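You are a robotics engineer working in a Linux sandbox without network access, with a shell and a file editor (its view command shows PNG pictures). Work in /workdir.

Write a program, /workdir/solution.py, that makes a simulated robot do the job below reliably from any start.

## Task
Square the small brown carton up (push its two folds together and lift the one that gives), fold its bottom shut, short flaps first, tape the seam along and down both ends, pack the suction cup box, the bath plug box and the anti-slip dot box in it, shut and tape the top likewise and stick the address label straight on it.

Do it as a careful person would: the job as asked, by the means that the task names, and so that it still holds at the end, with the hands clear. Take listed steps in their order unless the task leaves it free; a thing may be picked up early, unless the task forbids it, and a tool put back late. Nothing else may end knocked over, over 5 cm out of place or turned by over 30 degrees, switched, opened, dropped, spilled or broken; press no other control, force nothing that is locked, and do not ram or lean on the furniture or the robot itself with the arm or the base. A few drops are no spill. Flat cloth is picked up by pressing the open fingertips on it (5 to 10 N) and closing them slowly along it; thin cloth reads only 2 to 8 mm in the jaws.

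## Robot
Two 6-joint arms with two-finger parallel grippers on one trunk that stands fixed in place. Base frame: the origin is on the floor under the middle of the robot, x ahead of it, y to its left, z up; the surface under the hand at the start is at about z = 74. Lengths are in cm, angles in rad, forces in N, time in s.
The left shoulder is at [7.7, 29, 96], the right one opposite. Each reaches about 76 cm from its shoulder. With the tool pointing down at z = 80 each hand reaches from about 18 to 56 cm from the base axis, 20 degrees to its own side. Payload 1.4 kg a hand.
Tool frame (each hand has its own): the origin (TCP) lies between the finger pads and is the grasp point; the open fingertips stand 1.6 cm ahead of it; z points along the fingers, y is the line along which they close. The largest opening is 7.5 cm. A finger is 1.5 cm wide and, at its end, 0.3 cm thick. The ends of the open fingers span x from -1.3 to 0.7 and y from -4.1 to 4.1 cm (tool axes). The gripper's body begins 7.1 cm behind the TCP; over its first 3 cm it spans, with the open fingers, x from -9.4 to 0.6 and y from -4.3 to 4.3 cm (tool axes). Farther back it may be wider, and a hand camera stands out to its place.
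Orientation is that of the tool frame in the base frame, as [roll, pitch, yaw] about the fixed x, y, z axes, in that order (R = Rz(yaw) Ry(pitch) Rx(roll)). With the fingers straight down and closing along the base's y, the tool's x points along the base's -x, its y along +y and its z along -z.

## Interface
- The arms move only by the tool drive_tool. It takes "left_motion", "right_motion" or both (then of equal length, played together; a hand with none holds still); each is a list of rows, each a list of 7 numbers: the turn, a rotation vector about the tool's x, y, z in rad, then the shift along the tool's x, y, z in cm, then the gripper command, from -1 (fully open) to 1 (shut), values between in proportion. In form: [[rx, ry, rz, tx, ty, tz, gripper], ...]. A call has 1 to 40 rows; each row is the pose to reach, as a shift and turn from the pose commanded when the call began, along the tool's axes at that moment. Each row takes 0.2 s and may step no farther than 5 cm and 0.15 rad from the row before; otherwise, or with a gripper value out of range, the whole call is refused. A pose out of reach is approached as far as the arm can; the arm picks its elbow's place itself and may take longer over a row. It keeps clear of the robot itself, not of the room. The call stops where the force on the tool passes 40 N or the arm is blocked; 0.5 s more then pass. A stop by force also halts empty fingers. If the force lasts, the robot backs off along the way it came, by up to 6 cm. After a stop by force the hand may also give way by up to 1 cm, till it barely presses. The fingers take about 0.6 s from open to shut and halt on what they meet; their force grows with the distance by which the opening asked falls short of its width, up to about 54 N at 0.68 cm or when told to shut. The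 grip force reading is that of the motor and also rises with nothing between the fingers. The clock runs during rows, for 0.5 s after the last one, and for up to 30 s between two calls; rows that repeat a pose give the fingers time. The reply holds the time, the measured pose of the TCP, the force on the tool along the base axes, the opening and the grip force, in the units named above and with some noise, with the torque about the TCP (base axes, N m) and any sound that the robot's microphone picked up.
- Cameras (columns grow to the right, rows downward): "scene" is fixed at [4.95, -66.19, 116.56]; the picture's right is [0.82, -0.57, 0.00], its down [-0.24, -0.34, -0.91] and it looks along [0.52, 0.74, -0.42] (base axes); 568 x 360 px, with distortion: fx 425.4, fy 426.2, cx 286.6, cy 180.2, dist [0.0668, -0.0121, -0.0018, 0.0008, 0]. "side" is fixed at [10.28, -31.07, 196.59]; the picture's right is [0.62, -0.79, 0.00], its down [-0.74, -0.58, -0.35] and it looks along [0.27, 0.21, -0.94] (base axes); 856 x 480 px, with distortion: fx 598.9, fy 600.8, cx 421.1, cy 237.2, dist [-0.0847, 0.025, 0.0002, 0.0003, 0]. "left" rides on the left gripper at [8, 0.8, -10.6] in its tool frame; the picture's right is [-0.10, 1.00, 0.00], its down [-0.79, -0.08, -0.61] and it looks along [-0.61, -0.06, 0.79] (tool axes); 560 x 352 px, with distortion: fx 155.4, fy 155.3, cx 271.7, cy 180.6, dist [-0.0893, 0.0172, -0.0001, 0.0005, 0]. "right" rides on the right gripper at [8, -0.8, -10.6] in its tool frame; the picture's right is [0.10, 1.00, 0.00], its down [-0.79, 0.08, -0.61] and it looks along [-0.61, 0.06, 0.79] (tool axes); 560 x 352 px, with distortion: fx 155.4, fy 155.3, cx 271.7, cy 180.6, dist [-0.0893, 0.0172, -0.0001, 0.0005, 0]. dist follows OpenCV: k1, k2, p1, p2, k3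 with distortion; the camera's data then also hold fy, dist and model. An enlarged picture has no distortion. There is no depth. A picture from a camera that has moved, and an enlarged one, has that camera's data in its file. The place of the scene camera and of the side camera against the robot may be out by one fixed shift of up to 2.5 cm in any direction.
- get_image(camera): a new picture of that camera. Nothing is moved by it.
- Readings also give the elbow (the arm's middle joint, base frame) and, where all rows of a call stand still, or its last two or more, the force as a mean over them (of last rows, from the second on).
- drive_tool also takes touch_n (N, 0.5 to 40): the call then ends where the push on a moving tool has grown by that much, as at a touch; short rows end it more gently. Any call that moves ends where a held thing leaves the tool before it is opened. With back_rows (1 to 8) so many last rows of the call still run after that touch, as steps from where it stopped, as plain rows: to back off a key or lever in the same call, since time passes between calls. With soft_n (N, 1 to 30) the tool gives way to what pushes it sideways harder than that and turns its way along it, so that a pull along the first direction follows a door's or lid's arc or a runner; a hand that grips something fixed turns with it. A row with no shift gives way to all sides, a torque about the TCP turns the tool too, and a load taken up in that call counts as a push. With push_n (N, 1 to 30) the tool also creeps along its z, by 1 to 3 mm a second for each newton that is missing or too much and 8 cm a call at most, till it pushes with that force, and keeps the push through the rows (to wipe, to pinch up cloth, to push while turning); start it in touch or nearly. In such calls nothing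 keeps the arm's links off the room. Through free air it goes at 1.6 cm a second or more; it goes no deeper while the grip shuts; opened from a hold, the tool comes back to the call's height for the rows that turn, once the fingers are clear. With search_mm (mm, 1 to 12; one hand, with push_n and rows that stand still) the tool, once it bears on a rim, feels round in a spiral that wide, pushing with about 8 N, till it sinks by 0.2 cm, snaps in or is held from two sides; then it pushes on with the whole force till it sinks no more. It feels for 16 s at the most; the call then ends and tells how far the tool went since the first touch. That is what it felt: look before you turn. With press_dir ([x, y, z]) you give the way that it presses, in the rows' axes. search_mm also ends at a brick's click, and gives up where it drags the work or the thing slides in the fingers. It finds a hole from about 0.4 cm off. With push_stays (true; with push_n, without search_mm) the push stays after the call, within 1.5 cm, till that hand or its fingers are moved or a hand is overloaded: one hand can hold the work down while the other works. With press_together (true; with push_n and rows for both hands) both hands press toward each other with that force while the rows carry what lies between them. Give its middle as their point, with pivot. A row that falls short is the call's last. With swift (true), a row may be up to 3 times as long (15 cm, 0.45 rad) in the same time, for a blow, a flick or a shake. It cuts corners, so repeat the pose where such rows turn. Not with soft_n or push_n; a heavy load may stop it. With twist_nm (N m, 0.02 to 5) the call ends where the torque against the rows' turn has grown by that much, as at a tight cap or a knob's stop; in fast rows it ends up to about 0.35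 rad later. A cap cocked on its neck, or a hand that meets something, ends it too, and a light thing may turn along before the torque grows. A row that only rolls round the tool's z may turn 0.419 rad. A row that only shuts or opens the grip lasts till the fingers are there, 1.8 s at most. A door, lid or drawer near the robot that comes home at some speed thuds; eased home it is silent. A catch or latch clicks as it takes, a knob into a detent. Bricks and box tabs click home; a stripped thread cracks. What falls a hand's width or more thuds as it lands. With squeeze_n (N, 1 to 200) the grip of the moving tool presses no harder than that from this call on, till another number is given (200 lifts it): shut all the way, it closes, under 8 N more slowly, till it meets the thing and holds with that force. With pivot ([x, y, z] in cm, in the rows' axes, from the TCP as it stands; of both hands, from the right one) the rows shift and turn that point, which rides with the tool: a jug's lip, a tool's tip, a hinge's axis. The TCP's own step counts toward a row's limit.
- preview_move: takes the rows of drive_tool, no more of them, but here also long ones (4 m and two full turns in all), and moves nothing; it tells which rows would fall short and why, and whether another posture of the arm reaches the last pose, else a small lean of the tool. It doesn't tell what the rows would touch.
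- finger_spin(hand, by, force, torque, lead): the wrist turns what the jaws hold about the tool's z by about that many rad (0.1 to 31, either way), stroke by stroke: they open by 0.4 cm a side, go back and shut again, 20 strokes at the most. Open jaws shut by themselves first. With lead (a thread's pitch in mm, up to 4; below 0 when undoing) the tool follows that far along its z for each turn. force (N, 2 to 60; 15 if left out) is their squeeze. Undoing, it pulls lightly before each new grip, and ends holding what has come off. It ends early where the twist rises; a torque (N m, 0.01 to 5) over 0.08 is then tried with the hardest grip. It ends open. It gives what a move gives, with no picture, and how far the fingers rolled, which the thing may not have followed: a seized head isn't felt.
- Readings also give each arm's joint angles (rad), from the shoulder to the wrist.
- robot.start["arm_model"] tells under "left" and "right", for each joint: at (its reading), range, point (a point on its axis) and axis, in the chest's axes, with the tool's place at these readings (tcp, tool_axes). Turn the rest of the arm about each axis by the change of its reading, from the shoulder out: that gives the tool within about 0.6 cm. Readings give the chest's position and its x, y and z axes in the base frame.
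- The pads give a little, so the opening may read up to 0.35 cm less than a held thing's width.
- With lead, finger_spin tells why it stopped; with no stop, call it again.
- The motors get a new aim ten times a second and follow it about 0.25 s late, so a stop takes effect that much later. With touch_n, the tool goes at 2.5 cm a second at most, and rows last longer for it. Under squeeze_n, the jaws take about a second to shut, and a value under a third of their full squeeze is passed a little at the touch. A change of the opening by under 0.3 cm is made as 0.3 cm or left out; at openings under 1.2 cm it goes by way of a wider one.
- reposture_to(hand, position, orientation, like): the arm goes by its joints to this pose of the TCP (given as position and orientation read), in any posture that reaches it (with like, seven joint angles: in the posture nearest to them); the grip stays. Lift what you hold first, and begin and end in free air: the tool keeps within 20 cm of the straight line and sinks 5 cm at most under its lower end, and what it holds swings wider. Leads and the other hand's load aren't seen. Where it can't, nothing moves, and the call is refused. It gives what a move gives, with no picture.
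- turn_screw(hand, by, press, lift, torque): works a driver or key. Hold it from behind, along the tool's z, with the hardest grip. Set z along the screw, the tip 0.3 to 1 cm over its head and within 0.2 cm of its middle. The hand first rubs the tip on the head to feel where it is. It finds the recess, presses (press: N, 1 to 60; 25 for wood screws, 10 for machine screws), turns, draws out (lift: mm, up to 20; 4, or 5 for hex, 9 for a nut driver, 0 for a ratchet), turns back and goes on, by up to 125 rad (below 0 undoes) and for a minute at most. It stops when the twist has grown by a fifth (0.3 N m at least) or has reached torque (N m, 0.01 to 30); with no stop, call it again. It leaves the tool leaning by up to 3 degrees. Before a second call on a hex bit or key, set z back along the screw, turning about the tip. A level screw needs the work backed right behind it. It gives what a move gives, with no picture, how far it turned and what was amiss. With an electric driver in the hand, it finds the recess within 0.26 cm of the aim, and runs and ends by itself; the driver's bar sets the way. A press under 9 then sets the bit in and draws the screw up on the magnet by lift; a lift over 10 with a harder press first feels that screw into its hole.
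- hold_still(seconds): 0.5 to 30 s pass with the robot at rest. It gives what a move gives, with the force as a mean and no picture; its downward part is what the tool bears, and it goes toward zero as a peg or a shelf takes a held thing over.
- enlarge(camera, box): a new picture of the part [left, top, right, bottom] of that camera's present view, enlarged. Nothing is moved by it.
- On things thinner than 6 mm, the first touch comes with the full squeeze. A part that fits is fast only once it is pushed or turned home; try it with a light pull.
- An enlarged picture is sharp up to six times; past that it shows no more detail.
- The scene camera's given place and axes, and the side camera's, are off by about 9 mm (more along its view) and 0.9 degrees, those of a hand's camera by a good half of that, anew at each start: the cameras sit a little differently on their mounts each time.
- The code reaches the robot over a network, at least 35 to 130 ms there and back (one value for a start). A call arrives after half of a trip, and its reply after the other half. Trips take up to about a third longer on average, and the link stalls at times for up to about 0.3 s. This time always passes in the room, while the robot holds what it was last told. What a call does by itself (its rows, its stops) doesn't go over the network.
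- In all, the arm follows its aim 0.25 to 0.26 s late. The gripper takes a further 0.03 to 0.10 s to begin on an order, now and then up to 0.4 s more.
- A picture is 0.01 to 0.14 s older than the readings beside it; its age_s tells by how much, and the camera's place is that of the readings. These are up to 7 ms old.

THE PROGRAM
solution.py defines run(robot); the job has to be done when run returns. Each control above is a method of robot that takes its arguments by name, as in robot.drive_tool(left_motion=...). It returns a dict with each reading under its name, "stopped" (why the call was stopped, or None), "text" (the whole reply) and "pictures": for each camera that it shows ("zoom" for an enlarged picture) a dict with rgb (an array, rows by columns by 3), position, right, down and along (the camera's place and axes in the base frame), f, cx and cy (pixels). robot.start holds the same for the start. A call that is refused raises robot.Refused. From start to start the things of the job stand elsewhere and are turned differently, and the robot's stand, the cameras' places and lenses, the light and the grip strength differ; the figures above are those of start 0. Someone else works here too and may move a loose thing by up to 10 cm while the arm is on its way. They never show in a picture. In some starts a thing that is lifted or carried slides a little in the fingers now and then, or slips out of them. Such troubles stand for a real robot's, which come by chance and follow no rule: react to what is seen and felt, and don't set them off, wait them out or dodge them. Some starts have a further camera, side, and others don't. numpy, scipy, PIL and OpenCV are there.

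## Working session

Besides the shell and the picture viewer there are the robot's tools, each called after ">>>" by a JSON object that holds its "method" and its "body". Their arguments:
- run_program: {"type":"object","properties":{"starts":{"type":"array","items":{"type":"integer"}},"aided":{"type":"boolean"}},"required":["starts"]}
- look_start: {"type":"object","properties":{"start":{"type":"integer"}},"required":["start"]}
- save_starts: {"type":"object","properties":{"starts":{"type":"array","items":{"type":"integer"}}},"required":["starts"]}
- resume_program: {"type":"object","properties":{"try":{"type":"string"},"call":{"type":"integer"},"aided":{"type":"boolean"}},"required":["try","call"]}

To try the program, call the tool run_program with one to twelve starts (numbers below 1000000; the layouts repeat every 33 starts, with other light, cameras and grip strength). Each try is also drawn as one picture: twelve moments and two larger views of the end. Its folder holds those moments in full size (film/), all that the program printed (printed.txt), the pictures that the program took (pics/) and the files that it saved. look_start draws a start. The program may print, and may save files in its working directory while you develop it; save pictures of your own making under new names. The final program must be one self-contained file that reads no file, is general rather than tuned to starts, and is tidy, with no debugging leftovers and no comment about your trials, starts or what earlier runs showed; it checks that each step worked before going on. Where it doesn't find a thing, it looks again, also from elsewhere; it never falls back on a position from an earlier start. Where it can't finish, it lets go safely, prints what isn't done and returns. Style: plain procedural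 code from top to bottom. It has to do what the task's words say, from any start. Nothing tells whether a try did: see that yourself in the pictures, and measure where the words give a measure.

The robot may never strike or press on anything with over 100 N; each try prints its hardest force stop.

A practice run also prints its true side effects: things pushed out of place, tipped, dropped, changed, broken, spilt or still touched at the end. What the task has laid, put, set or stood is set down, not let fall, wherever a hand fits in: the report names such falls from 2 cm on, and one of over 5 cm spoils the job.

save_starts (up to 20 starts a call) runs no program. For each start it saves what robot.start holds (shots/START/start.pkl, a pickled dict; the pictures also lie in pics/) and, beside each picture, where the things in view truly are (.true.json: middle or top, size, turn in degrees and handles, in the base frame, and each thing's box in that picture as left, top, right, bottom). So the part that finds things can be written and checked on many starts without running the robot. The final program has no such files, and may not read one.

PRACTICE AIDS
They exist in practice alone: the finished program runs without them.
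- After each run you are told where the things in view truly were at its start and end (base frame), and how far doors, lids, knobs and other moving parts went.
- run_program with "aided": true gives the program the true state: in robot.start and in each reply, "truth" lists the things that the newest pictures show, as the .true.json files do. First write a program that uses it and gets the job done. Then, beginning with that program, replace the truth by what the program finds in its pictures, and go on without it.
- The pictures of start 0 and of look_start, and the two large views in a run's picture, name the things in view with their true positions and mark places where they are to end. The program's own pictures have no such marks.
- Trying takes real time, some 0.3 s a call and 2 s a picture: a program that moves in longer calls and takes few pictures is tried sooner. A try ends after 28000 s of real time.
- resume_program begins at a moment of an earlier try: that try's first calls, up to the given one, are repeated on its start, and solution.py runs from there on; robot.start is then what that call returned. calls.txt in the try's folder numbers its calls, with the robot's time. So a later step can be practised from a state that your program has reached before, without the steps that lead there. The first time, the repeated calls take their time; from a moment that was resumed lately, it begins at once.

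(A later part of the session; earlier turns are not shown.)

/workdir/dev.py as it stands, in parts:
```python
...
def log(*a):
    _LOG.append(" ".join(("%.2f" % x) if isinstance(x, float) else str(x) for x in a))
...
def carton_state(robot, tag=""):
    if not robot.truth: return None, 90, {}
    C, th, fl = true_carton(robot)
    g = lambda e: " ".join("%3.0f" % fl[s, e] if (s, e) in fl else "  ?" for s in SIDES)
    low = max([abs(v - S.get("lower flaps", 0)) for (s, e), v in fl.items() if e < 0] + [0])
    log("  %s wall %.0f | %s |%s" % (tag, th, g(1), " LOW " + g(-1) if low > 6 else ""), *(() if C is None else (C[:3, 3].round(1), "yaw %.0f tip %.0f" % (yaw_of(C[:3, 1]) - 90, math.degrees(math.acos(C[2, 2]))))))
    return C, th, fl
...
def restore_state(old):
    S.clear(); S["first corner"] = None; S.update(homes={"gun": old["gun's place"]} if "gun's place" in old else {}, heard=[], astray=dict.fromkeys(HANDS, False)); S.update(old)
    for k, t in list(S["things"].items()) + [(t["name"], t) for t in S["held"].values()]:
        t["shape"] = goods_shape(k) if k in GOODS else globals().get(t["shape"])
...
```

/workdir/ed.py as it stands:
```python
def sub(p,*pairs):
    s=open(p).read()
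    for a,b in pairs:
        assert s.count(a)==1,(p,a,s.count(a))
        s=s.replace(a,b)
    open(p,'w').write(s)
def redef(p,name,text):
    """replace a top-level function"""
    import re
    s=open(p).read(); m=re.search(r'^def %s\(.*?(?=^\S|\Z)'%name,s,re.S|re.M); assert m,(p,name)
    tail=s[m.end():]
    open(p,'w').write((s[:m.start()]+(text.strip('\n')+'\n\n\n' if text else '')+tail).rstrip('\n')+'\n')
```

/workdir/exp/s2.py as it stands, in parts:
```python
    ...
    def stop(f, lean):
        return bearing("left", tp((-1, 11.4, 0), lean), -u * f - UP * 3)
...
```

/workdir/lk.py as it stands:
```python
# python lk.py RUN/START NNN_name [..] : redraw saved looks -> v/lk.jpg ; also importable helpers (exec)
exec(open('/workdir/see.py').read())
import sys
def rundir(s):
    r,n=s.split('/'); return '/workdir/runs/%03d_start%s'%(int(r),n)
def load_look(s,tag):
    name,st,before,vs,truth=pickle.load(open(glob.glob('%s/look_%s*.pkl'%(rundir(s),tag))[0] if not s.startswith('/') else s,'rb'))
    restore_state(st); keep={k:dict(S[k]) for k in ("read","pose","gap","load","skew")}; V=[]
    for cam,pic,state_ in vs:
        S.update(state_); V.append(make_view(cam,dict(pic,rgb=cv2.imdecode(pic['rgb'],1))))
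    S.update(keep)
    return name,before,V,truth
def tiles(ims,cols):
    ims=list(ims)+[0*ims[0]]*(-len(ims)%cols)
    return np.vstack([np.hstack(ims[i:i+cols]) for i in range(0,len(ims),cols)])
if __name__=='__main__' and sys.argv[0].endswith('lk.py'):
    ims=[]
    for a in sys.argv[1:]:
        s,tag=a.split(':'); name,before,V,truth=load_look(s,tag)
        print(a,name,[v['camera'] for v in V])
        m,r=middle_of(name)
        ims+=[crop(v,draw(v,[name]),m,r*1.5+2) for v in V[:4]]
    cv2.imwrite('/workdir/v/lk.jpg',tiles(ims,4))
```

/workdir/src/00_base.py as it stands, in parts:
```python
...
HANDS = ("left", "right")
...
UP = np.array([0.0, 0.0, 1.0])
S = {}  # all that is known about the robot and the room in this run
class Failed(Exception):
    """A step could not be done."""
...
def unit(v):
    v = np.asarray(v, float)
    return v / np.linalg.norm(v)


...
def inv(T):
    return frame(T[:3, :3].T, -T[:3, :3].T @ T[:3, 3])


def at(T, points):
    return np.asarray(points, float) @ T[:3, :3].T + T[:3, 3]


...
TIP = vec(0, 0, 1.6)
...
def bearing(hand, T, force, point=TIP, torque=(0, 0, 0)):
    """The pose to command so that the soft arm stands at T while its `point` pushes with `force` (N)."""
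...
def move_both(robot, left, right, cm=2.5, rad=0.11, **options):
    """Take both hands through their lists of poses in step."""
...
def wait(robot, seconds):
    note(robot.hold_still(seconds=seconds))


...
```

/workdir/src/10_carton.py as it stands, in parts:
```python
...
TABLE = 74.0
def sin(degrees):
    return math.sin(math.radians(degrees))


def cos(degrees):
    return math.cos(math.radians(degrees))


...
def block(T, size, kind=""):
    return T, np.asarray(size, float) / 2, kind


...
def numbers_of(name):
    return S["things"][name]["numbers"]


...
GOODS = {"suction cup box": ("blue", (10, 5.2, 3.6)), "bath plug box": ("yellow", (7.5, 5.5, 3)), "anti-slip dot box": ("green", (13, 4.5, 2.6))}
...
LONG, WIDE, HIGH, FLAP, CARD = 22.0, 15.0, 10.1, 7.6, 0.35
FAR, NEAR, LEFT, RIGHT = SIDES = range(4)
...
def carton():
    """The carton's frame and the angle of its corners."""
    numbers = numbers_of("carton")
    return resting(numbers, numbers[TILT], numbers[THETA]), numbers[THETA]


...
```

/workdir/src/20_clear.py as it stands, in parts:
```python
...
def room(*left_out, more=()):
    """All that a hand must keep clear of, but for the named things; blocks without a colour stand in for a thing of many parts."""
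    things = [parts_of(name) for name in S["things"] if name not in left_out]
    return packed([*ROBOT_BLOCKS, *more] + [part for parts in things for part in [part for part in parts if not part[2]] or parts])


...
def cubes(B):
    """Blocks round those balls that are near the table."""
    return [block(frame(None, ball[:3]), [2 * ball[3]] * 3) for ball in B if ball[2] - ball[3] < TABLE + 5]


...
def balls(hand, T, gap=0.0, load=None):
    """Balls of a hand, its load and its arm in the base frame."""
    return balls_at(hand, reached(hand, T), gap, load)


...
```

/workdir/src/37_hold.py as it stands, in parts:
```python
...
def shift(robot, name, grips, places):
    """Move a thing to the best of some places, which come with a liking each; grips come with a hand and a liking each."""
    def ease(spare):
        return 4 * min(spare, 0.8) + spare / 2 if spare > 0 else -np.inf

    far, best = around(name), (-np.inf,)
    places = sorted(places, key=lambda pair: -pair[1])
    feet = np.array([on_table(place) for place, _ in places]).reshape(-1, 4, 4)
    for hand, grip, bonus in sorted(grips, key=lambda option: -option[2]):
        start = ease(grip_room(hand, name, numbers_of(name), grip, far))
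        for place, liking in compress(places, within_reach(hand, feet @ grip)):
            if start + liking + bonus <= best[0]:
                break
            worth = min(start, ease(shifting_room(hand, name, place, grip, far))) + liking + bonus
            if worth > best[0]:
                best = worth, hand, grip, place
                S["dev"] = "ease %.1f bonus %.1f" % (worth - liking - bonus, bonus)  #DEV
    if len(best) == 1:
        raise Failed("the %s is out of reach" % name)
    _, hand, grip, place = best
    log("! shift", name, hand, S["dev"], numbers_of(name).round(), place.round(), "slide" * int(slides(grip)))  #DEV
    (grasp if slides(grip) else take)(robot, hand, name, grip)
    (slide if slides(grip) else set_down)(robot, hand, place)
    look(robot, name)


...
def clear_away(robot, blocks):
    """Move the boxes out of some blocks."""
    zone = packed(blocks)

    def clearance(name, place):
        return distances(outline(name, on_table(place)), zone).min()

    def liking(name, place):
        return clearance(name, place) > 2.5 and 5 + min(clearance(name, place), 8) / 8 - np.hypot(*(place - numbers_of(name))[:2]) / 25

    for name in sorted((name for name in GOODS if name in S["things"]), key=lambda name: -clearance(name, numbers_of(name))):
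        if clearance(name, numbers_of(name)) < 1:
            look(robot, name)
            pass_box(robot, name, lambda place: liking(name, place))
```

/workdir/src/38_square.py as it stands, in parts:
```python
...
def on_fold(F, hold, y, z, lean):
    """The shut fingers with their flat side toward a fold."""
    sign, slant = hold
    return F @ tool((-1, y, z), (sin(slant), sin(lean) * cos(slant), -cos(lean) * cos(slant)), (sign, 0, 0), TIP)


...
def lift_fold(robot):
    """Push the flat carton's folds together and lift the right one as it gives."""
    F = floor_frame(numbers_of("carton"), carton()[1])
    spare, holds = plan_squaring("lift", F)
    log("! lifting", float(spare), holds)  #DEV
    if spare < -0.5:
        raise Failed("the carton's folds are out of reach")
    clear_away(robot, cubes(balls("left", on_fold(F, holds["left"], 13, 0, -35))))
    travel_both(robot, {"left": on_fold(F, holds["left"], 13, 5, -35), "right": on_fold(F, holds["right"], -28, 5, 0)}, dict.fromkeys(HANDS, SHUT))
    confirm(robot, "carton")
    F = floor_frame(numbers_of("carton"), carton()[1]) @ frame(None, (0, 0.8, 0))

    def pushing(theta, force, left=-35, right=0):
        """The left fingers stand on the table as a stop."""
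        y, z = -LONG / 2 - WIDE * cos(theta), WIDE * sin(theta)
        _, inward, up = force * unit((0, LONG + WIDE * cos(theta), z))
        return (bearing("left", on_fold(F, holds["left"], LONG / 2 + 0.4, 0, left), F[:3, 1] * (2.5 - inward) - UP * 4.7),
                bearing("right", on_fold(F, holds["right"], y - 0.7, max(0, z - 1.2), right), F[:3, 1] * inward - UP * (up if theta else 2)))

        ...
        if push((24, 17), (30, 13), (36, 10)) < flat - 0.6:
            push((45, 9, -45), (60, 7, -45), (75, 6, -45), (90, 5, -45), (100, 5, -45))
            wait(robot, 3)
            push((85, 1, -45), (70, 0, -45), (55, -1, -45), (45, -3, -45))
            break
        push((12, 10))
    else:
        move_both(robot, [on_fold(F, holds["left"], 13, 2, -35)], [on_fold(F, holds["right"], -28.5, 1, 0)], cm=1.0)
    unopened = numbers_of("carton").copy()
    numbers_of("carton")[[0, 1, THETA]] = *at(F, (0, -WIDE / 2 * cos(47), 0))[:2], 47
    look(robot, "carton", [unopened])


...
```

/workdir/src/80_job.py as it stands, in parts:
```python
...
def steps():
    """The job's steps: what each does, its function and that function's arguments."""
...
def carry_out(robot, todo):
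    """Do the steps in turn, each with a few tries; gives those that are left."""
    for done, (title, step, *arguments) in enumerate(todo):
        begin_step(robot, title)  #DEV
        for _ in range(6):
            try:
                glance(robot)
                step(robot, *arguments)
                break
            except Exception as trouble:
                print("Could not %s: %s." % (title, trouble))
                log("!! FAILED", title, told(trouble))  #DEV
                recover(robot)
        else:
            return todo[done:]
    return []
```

```bash
cd /workdir && export OMP_NUM_THREADS=1 && cat > e1.py <<'EOF'
from ed import *
s=open('src/38_square.py').read()
a=s.index('    def pushing(theta, force, left=-35, right=0):'); b=s.index('    unopened = numbers_of("carton").copy()')
s=s[:a]+'''    def pushing(theta, force, left=-35, right=0, lift=0.0):
        """The left fingers stand on the table as a stop."""
        y, z = -LONG / 2 - WIDE * cos(theta), WIDE * sin(theta)
        _, inward, up = force * unit((0, LONG + WIDE * cos(theta), z))
        return (bearing("left", on_fold(F, holds["left"], LONG / 2 + 0.4, 0, left), F[:3, 1] * (2.5 - inward) - UP * np.interp(inward, (3, 10), (4.7, 7.5))),
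                bearing("right", on_fold(F, holds["right"], y - 0.7, max(0, z - 1.2) + lift, right), F[:3, 1] * inward - UP * (up if theta else 2)))

    def push(*keys, lift=0.0):
        """Gives the distance between the fingertips and the height of the right one."""
        if move_both(robot, *zip(*[pushing(*key, lift=lift) for key in keys]), cm=0.8, rad=0.04)["stopped"]:
            raise Failed("the hands were stopped on the folds")
        left, right = (at(S["pose"][hand], TIP) for hand in HANDS)
        carton_state(robot, "push %s span %.2f" % (keys[-1][:2], np.linalg.norm(left - right)))  #DEV
        log("     tips", at(inv(F), left), at(inv(F), right), float(lift))  #DEV
        if keys[-1][0] < 20 and np.linalg.norm(left - right) < LONG + WIDE - 4:
            raise Failed("the fingers slipped off the folds")
        return np.linalg.norm(left - right), right[2] - TABLE

    move_both(robot, [on_fold(F, holds["left"], 11.6, 0.5, -35), pushing(0, 2.5)[0]], [on_fold(F, holds["right"], -28.5, z, 0) for z in (0.5, -0.5)], cm=1.5)
    span, height = push((0, 3), (0, 3), (0, 8), (12, 10))
    flat, lift = span + WIDE * (1 - cos(carton()[1])), np.clip(1.6 - height, 0, 1.5)
    for left in (-35, -30, -38) if flat > LONG + WIDE - 1.5 else ():
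        height = push((12, 10), (12, 25, left, -12), (13, 25, left, 3), (18, 25, left, -8), lift=lift)[1]
        lift = min(2.5, lift + max(0, 3 - height) / 2)
        if push((20, 25, left, -5), (24, 21), (30, 16), (36, 12), lift=lift)[0] < flat - 0.7:
            push((45, 9, -45), (60, 7, -45), (75, 6, -45), (90, 5, -45), (100, 5, -45))
            wait(robot, 3)
            push((85, 1, -45), (70, 0, -45), (55, -1, -45), (45, -3, -45))
            break
        push((12, 10))
    else:
        move_both(robot, [on_fold(F, holds["left"], 13, 2, -35)], [on_fold(F, holds["right"], -28.5, 1, 0)], cm=1.0)
'''+s[b:]
open('src/38_square.py','w').write(s)
EOF
python e1.py; cat exp/all.py; grep -n "^HANDS" src/*.py; sed -n '1,/^def tape(/p' src/80_job.py; sed -n '1,/^def topple/p' src/50_turn.py
```

```text
def experiment(robot):
    if not RESUME and not DRY and int(robot.start["pictures"]["scene"]["rgb"].sum()) % 2:
        robot.start = dict(robot.start, pictures={k: v for k, v in robot.start["pictures"].items() if k != "side"}); log("! NO SIDE")
    left = carry_out(robot, steps()[S.get("step", 0):])
    log("! LEFT", [s[0] for s in left][:1])
src/00_base.py:11:HANDS = ("left", "right")
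# ---------------------------------------------------------------- the job
# Each kind of work on the standing carton has a function that tells how much room there is to spare for it.

BEST_PLACE = vec(42, -8, 46)  # x, y and turn of a standing carton that both arms reach most easily


def short_flap_room(C, theta):
    return plan_short_flaps(C, theta)[0] + 0.3


def closing_room(C, theta):
    spare = taping_room(C, theta)
    return spare if spare < 0 else min(spare, plan_long_flaps(C, theta)[0] + 0.3)


def packing_room(C, _):
    return plan_stowing(C)[0]


PACKING_NEEDS = [packing_room, short_flap_room, closing_room]


def work_places(needs):
    """The best few places for the standing carton, with a liking each that grows with the count of coming needs met."""
    theta, others, found = np.clip(carton()[1], 86, 110), fixtures("table"), []
    places = [vec(*place) for place in product(range(32, 57, 2), range(-22, 29, 2), range(4, 71, 6))]
    places.sort(key=lambda place: np.linalg.norm((place - BEST_PLACE) / vec(1, 1.5, 3)))
    for count in range(len(needs), 0, -1):
        fitting = []
        for place in places:
            if len(fitting) < 10 and over_table(place) > 8.5 and all(np.abs((place - known) / vec(1, 1, 3)).sum() > 3 for known, liking in fitting if liking > 2 * count - 1.4):
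                C = resting(place, STANDING, theta)
                spare = min(1.0, (over_table(place) - 8) / 3, (carton_clearance(C, theta, others) - 1) / 2)
                for need in needs[:count][::-1]:
                    spare = min(spare, need(C, theta)) if spare > 0.1 else 0
                fitting += [(place, 2 * (count - 1 + spare))] * int(spare > 0.1)
        found += fitting
    log("! places", len(found), *["%s %.1f" % f for f in sorted(found, key=lambda pair: -pair[1])[:2]])  #DEV
    return sorted(found, key=lambda pair: -pair[1])


def make_workable(robot, needs):
    """Stand the carton where the first of its coming needs is met, and if possible the others."""
    look(robot, "carton")
    for least in (0, -0.2, -0.3, -0.3):
        C, theta = carton()
        if C[2, 2] > 0.5 and over_table(C[:3, 3]) > 6 and needs[0](C, theta) > least:
            return
        places = work_places(needs)
        if not places:
            raise Failed("there is no place for the carton")
        (slide_carton if C[2, 2] > 0.5 and numbers_of("carton")[LONG_FLAPS].max() > CREASED else carry_by_flap)(robot, places)
    raise Failed("the carton does not stand within reach")


def shut_short_flaps(robot):
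    make_workable(robot, [short_flap_room, closing_room])
    fold_short_flaps(robot)


def shut_long_flaps(robot):
    make_workable(robot, [closing_room])
    fold_long_flaps(robot)


def tape(robot):
# ---------------------------------------------------------------- turning the carton
# A place is x, y and turn; places to choose from come with a liking each.

PROPPED = -126  # tilted so far, the carton leans on the left fingers by its own weight


def carried(C, theta, place, t):
    """The carton at the share t of its way from C to standing at a place."""
    lying = C[2, 2] < 0.5
    x, y = C[:2, 3] + (place[:2] - C[:2, 3]) * np.interp(t, (0.05, 0.75), (0, 1))
    yaw = np.interp(t, (0.1, 0.85), (wrap(yaw_of(C[:3, 1]) - 90), place[2]))
    hover = np.interp(t, (0, 0.15, 0.9, 1), (0, 1.8, 1.8, -0.2) if lying else (0, 0.4, 0.4, 0))
    return resting((x, y, yaw), np.interp(t, (0.05, 0.9), (LYING * lying, STANDING)), theta, hover)


def carton_clearance(C, theta, others):
    """How far the carton's outline stays from other things."""
    corners = at(C, carton_corners(theta))
    points = np.vstack([np.linspace(corners[i], corners[j], 9) for i, j in EDGES])
    return distances(np.column_stack([points, np.zeros(len(points))]), others).min()


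def flap_grip(C, theta, grip, bend, bent=True, back=0.0):
    """Tool pose that pinches a flap which is bent outward by `bend`, or is about to be; with their narrow side ahead the fingers go deeper."""
    side, along, slant, sign = grip
    hinge, axis, out, normal, _ = flap(side, theta, -bend)
    z = axis * sin(slant) - out * cos(slant)
    return C @ tool(hinge + axis * along + (out if bent else UP) * (5.8 - max(0, slant * sign) / 25) - z * back, z, cross(sign * normal, z))


def plan_pinch(C, theta, places):
    """The worth, hand, grip, bend and place of the best way to carry the carton by a flap to one of some places, or else toward them."""
    far, others, best, lying = fixtures(), fixtures("table"), (-9.0,), C[2, 2] < 0.5
    here = vec(*C[:2, 3], wrap(yaw_of(C[:3, 1]) - 90))
    halfway = [here + off for off in product((0, -5, 5), (0, -7, 7), (0, -20, 20)) if over_table(C[:3, 3] + (*off[:2], 0)) > 7]
    halfway = [(place, -0.3 - np.linalg.norm((place - places[0][0]) / vec(1, 1, 4)) / 30) for place in halfway]
    near = {side: carton_blocks(np.eye(4), theta, without=side) for side in (FAR, NEAR)}
    stops = [(place, min(2.0, min(carton_clearance(B, theta, others) for B in frames) + 0.5), liking, frames) for place, liking in places + halfway
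             for frames in [[carried(C, theta, place, t) for t in (1, 0.9, 0.7, 0.45, 0.25)]]]

    def spare(hand, B, grip, gap, *bending):
        return margin(hand, flap_grip(B, theta, grip, *bending), far, packed([(B @ T, half) for T, half, _ in near[grip[0]]]), gap, 0)

    for hand, *grip in product(HANDS, (FAR,) if lying else (FAR, NEAR), (0, -3.5, 3.5), (0, -15, 15, -30, 30, -45, 45), (1, -1)):
        for bend in (15, 25, 35, 45) if lying else (0,):
            worth = min(2.0, spare(hand, C, grip, 6.0, bend, False), spare(hand, C, grip, 6.0, bend, False, 4) + 0.5, spare(hand, C, grip, 0.4, bend))
            if worth > 0.6:
                break
        for place, clearance, liking, frames in stops:
            least, bonus = min(worth, clearance), liking - bend / 40 - (grip[2] / 55) ** 2 - max(0, grip[2] * grip[3]) / 60
            for B in frames:
                if least >= 0.3 and least + bonus > best[0]:
                    least = min(least, spare(hand, B, grip, 0.4, 0))
            if least >= 0.3 and least + bonus > best[0]:
                best = least + bonus, hand, grip, bend, place
    return best


def pinch_room(C, places):
    """How well the carton could be carried on from C."""
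    return plan_pinch(C, 90, [(place, 0) for place, _ in places[:6]])[0] + 1.2 if places else -9.0


def carry_by_flap(robot, places):
    """Take the carton by a flap and stand it at one of some places."""
    plan = plan_pinch(*carton(), places)
    if len(plan) == 1:
        raise Failed("no flap to carry the carton by is in reach")
    _, hand, grip, bend, place = plan
    log("! pinch %.1f" % plan[0], *plan[1:])  #DEV
    clear_away(robot, [bulk(carried(*carton(), place, t), carton()[1]) for t in (0.25, 0.45, 0.7, 1)])
    make_way(robot, hand, *[flap_grip(carried(*carton(), place, t), carton()[1], grip, 0) for t in (0.25, 0.7, 1)])
    travel(robot, hand, flap_grip(*carton(), grip, bend, False, 4), gap_command(6))
    confirm(robot, "carton")
    (C, theta), unmoved = carton(), numbers_of("carton").copy()
    move(robot, hand, flap_grip(C, theta, grip, bend, False))
    drive(robot, {hand: line(S["aim"][hand], flap_grip(C, theta, grip, bend), least=5)}, {hand: SHUT})
    state(robot, "pinched", [hand])  #DEV
    if S["gap"][hand] > 0.12:
        poses = [flap_grip(carried(C, theta, place, t), theta, grip, bend * max(0, 1 - 4 * t)) for t in np.linspace(0.05, 1, 20)]
        move(robot, hand, *[bearing(hand, T, UP) for T in poses], cm=2, rad=0.1)
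        state(robot, "set", [hand]); carton_state(robot)  #DEV
    set_grip(robot, hand, gap_command(2.0))
    set_grip(robot, hand, gap_command(6.0))
    numbers_of("carton")[[0, 1, 2, TILT]] = *place, STANDING
    look(robot, "carton", [unmoved], free=())
    withdraw(robot, hand)
    look(robot, "carton", [unmoved])


def slide_carton(robot, places):
    """Slide the standing carton between the fingertips of both hands toward one of some places; to turn it on the spot they push near its corners."""
    here, theta, far, plans = numbers_of("carton").copy(), carton()[1], fixtures(), []
    way = max(places, key=lambda pair: pair[1] - np.linalg.norm((pair[0] - here[PLACE]) / vec(1, 1, 3)) / 20)[0] - here[PLACE]
    way *= 30 / max(30, abs(way[2]))
    near = [packed(carton_shape(carton_but(PLACE, here[PLACE] + way * t))) for t in (0, 1)]
    twist = np.sign(way[2]) * (np.hypot(*way[:2]) < min(2.5, abs(way[2]) / 3))

    def poke(hand, side, R, t, off=0.0, force=0.0):
        C, (middle, _, normal, half, _) = resting(here[PLACE] + way * t, STANDING, theta), wall(side, theta)
        T = tip_at(at(C, middle + normal * (0.5 + off) + cross(UP, normal) * twist * (half - 3)), R)
        return bearing(hand, T, -C[:3, :3] @ normal * force) if force else T

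    def worth(hand, side, R):
        return min(1.5, *[margin(hand, poke(hand, side, R, t, off), far, near[t]) for t, off in product((0, 1), (0, 2.5))]) - R[2, 2]

    for who in [sides_for(*carton(), pair) for pair in ((FAR, NEAR), (LEFT, RIGHT))]:
        holds = [(hand, side, max(leanings(60), key=lambda R: worth(hand, side, R))) for hand, side in who.items()]
        plans.append((min(worth(*hold) + hold[2][2, 2] for hold in holds), holds))
    spare, holds = max(plans, key=lambda plan: plan[0])
    log("! slide %.1f" % spare, here[PLACE].round(), way.round(), [hold[1] for hold in holds])  #DEV
    if spare < 0:
        raise Failed("the carton's walls are out of reach")
    clear_away(robot, [bulk(resting(here[PLACE] + way * t, STANDING, theta), theta) for t in (0.5, 1)])
    travel_both(robot, {hold[0]: poke(*hold, 0, 2.5) for hold in holds}, dict.fromkeys(HANDS, SHUT))
    confirm(robot, "carton")
    keys = [(0, 0, 0)] + [(t, 0, 2 if twist else 5) for t in np.linspace(0, 1, 9)] + [(1, 0, 0), (1, 2.5, 0)]
    move_both(robot, *[[poke(*hold, *key) for key in keys] for hold in holds], cm=1.0)
    numbers_of("carton")[PLACE] = here[PLACE] + way
    look(robot, "carton", [here])


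def toppled(place, t):
```

```bash
cd /workdir && sed -n '/^def room(/,/^def margin/p' src/20_clear.py | grep -v '^$' | head -40; sed -n '/^def bulk/,/^def /p' src/*.py | head -8; grep -A14 "==== 2" runs/080_start308/log.txt | cut -c1-150 | grep -v "see suct\|see anti"; grep -n "homes" src/*.py | head -3; sed -n '/^def withdraw/,/^def /p;/^def park/,/^def /p' src/20_clear.py | grep -v '^$'
```

```text
def room(*left_out, more=()):
    """All that a hand must keep clear of, but for the named things; blocks without a colour stand in for a thing of many parts."""
    things = [parts_of(name) for name in S["things"] if name not in left_out]
    return packed([*ROBOT_BLOCKS, *more] + [part for parts in things for part in [part for part in parts if not part[2]] or parts])
def fixtures(*left_out):
    """The room without the things that can be moved out of the way."""
    return room("carton", *GOODS, *left_out)
def cubes(B):
    """Blocks round those balls that are near the table."""
    return [block(frame(None, ball[:3]), [2 * ball[3]] * 3) for ball in B if ball[2] - ball[3] < TABLE + 5]
def balls_at(hand, q, gap, load=None):
    T, points = arm_chain(hand, q)
    own = np.vstack([FINGER_BALLS, BODY_BALLS] + ([] if load is None else [load]))
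    own[:FINGERS, 1] = (own[:FINGERS, 1] + gap / 2) * FINGER_SIDES
    own[:, :3] = at(T, own[:, :3])
    return np.vstack([own, np.column_stack([LINK_BALLS[:, :5] @ np.array(points), LINK_BALLS[:, 5]])])
def balls(hand, T, gap=0.0, load=None):
    """Balls of a hand, its load and its arm in the base frame."""
    return balls_at(hand, reached(hand, T), gap, load)
def distances(B, blocks):
    """Distance of each ball from the nearest of the packed blocks."""
    R, p, half = blocks
    d = np.abs(R.transpose(0, 2, 1) @ (B[:, :3].T - p[:, :, None])) - half[:, :, None]
    return (np.sqrt((np.maximum(d, 0) ** 2).sum(axis=1)) + np.minimum(d.max(axis=1), 0)).min(axis=0) - B[:, 3]
def between(A, B):
    """Least distance between two sets of balls."""
    return float((np.linalg.norm(A[:, None, :3] - B[None, :, :3], axis=2) - A[:, None, 3] - B[None, :, 3]).min())
def margin(hand, T, far, near=None, gap=0.0, touching=TIPS, load=None):
def bulk(C, theta):
    """One block round the carton."""
    corners = carton_corners(theta)
    return block(C @ frame(None, corners.mean(axis=0)), np.ptp(corners, axis=0))


def carton_shape(numbers):
! ==== 2 fold the short bottom flaps t383 ck s2 call 149
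#149 see bath pl [57. -7.] [110.] err [-0.7 -0.2] [-2] s100 n17 d0.18
! places 20 [42. -8. 46.] 4.0 [ 40. -10.  46.] 4.0
! pinch 4.6 left [0, 3.5, -30, 1] 15 [42. -8. 46.]
#149 see bath pl [57. -7.] [113.] err [-0.7 -0.2] [1] s100 n15 d0.16
!! FAILED fold the short bottom flaps the bath plug box is out of reach
#157 see carton [ 37.7 -12.1] [-19.  88.  -1.  -1.  -1.   1. -90.] err [-0.4 -0.1] [ 0  0 -2 -2  0  1] s83 n386 d0.08 [79, 20, 20, 40, 79, 16, 79]
#157 see bath pl [56.9 -6.9] [104.] err [-0.8 -0.1] [-8] s70 n33 d0.23
! places 20 [42. -8. 46.] 4.0 [ 40. -10.  46.] 4.0
! pinch 4.6 left [0, 3.5, -30, 1] 15 [42. -8. 46.]
!! FAILED fold the short bottom flaps the bath plug box is out of reach
#165 see carton [ 37.7 -12.1] [-19.  88.  -1.  -2.  -1.   0. -90.] err [-0.4 -0.1] [ 0  0 -2 -3  0  0] s83 n379 d0.08 [78, 21, 25, 42, 78, 18, 78]
#165 see bath pl [56.8 -6.9] [105.] err [-0.9 -0.1] [-7] s81 n32 d0.23
! places 20 [42. -8. 46.] 4.0 [ 40. -10.  46.] 4.0
! pinch 4.6 left [0, 3.5, -30, 1] 15 [42. -8. 46.]
src/00_base.py:350:    S.update(read={}, pose={}, force={}, gap={}, load={}, held={}, things={}, homes={}, cameras={}, views={}, heard=[], grip=dict.fromkeys(HANDS, OPEN), skew=dict.fromkeys(HANDS, AS_READ))
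src/37_hold.py:75:    S["homes"].setdefault(name, numbers_of(name).copy())
src/60_tape.py:76:    far, home = room("gun", "table"), S["homes"]["gun"]
def withdraw(robot, hand):
    """Take a hand a short way off from what it is near, with its fingers as they are."""
    blocks, partner, gap = room(), standing(other(hand)), S["gap"][hand]
    start = within_limits(reached(hand, S["pose"][hand]))
    steps = np.random.default_rng(0).normal(0, 1, (1000, 6)) * np.linspace(0, 0.3, 1000)[:, None] * vec(0.5, 0.7, 1, 1, 0.6, 0.3)
    def worth(q):
        B = balls_at(hand, q, gap, S["load"].get(hand))
        return min(3.0, spare_room(B, blocks, partner).min()) + B[0, 2] / 20 - np.abs((q - start) * vec(3, 2, 1.5, 1, 1.5, 1)).sum() / 2
    goal = next((q for q in sorted(within_limits(start + steps), key=worth, reverse=True) if free_way(hand, start, q, [start], gap, blocks, 1.5)), start)
    relaxed = S["aim"][hand] if hand in S["held"] else S["pose"][hand]
    drive(robot, {hand: line(S["aim"][hand], relaxed) + joint_path(hand, relaxed, arm_chain(hand, goal)[0], 2.0, 0.1)})
def travel(robot, hand, goal, grip=None):
def park(robot, hand, keep_from):
    """Take a hand out of the way of some balls."""
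    side, blocks, load = np.sign(ARM_BASE[hand][1]), room(), S["load"].get(hand)
    poses = [tool((x, side * y, z), -UP, (-1, 0, 0)) for z in (99, 104) for y in (33, 27, 40) for x in (30, 25, 20)]
    poses = [T for T in poses if slack(hand, T) > 0.1]
    travel(robot, hand, max(poses, key=lambda T: min(3.0, distances(balls(hand, T, 7.5, load), blocks).min()) + min(15, between(balls(hand, T, 7.5, load), keep_from)) / 5))
def make_way(robot, hand, *poses):
```

```bash
cd /workdir && export OMP_NUM_THREADS=1 && ls runs/080_start308/look_1[5-6]*; python lk.py 80/308:$(ls runs/080_start308/look_1[5-9]*bath* | head -1 | sed 's/.*look_//; s/.pkl//')
```

```text
runs/080_start308/look_157_anti.pkl
runs/080_start308/look_157_bath.pkl
runs/080_start308/look_157_cart.pkl
runs/080_start308/look_157_feed.pkl
runs/080_start308/look_157_gun.pkl
runs/080_start308/look_157_suct.pkl
runs/080_start308/look_165_anti.pkl
runs/080_start308/look_165_bath.pkl
runs/080_start308/look_165_cart.pkl
runs/080_start308/look_165_feed.pkl
runs/080_start308/look_165_gun.pkl
runs/080_start308/look_165_suct.pkl
80/308:157_bath bath plug box ['scene', 'right', 'left', 'side']
```

View /workdir/v/lk.jpg

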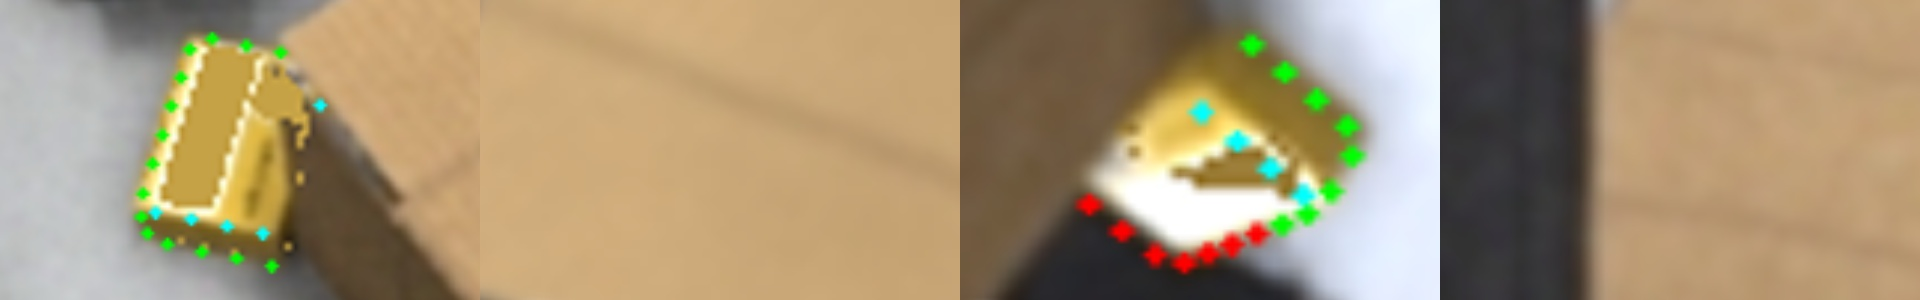

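```bash
cd /workdir && export OMP_NUM_THREADS=1 && cat > e1.py <<'EOF'
from ed import *
sub('src/00_base.py',("homes={}, cameras={}","homes={}, stuck=set(), cameras={}"))
sub('src/20_clear.py',('''    return room("carton", *GOODS, *left_out)''','''    return room("carton", *GOODS.keys() - S["stuck"], *left_out)'''))
sub('src/37_hold.py',('''    """Move the boxes out of some blocks."""''','''    """Move the boxes out of some blocks; one that cannot be got at counts as stuck for the rest of the step."""'''),
('''    for name in sorted((name for name in GOODS if name in S["things"]), key''','''    for name in sorted((name for name in GOODS if name in S["things"].keys() - S["stuck"]), key'''),
('''    if len(best) == 1:
        raise Failed("the %s is out of reach" % name)''','''    if len(best) == 1:
        S["stuck"] ^= {name}
        raise Failed("the %s is out of reach" % name)'''))
sub('src/37_hold.py',('''        S["stuck"] ^= {name}''','''        S["stuck"].add(name)'''))
sub('src/80_job.py',('''        for _ in range(6):
            try:
''','''        for count in range(6):
            if count % 3 == 0:
                S["stuck"].clear()
            try:
'''))
sub('src/37_hold.py',("counts as stuck for the rest of the step","counts as stuck in the next tries"))
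sub('src/38_square.py',('''    clear_away(robot, cubes(balls("left", on_fold(F, holds["left"], 13, 0, -35))))''',
'''    clear_away(robot, cubes(balls("left", on_fold(F, holds["left"], 13, 0, -35))) + [block(F, (HIGH + WIDE + 4, LONG + 8, WIDE))])'''))
sub('dev.py',('heard=[], astray','stuck=set(), heard=[], astray'))
EOF
python e1.py; grep -n "^LONG\|^HIGH\|^WIDE\|FLAP_" src/10_carton.py | head -3; cat > exp/sq.py <<'EOF'
def experiment(robot):
    left = carry_out(robot, steps()[S.get("step", 0):2])
    log("! LEFT", [s[0] for s in left][:1])
EOF
python plan.py 0,11,29,1 | tail -12; ./b.py exp/sq.py
```

```text
56:LONG, WIDE, HIGH, FLAP, CARD = 22.0, 15.0, 10.1, 7.6, 0.35
0 OK t692 cpu 34 pinch 2 pass 6 gun 2
11 OK t750 cpu 50 pinch 2 pass 7 gun 2
29 OK t811 cpu 79 pinch 2 pass 9 gun 2
1 OK t696 cpu 238 pinch 4 pass 3 gun 2
```

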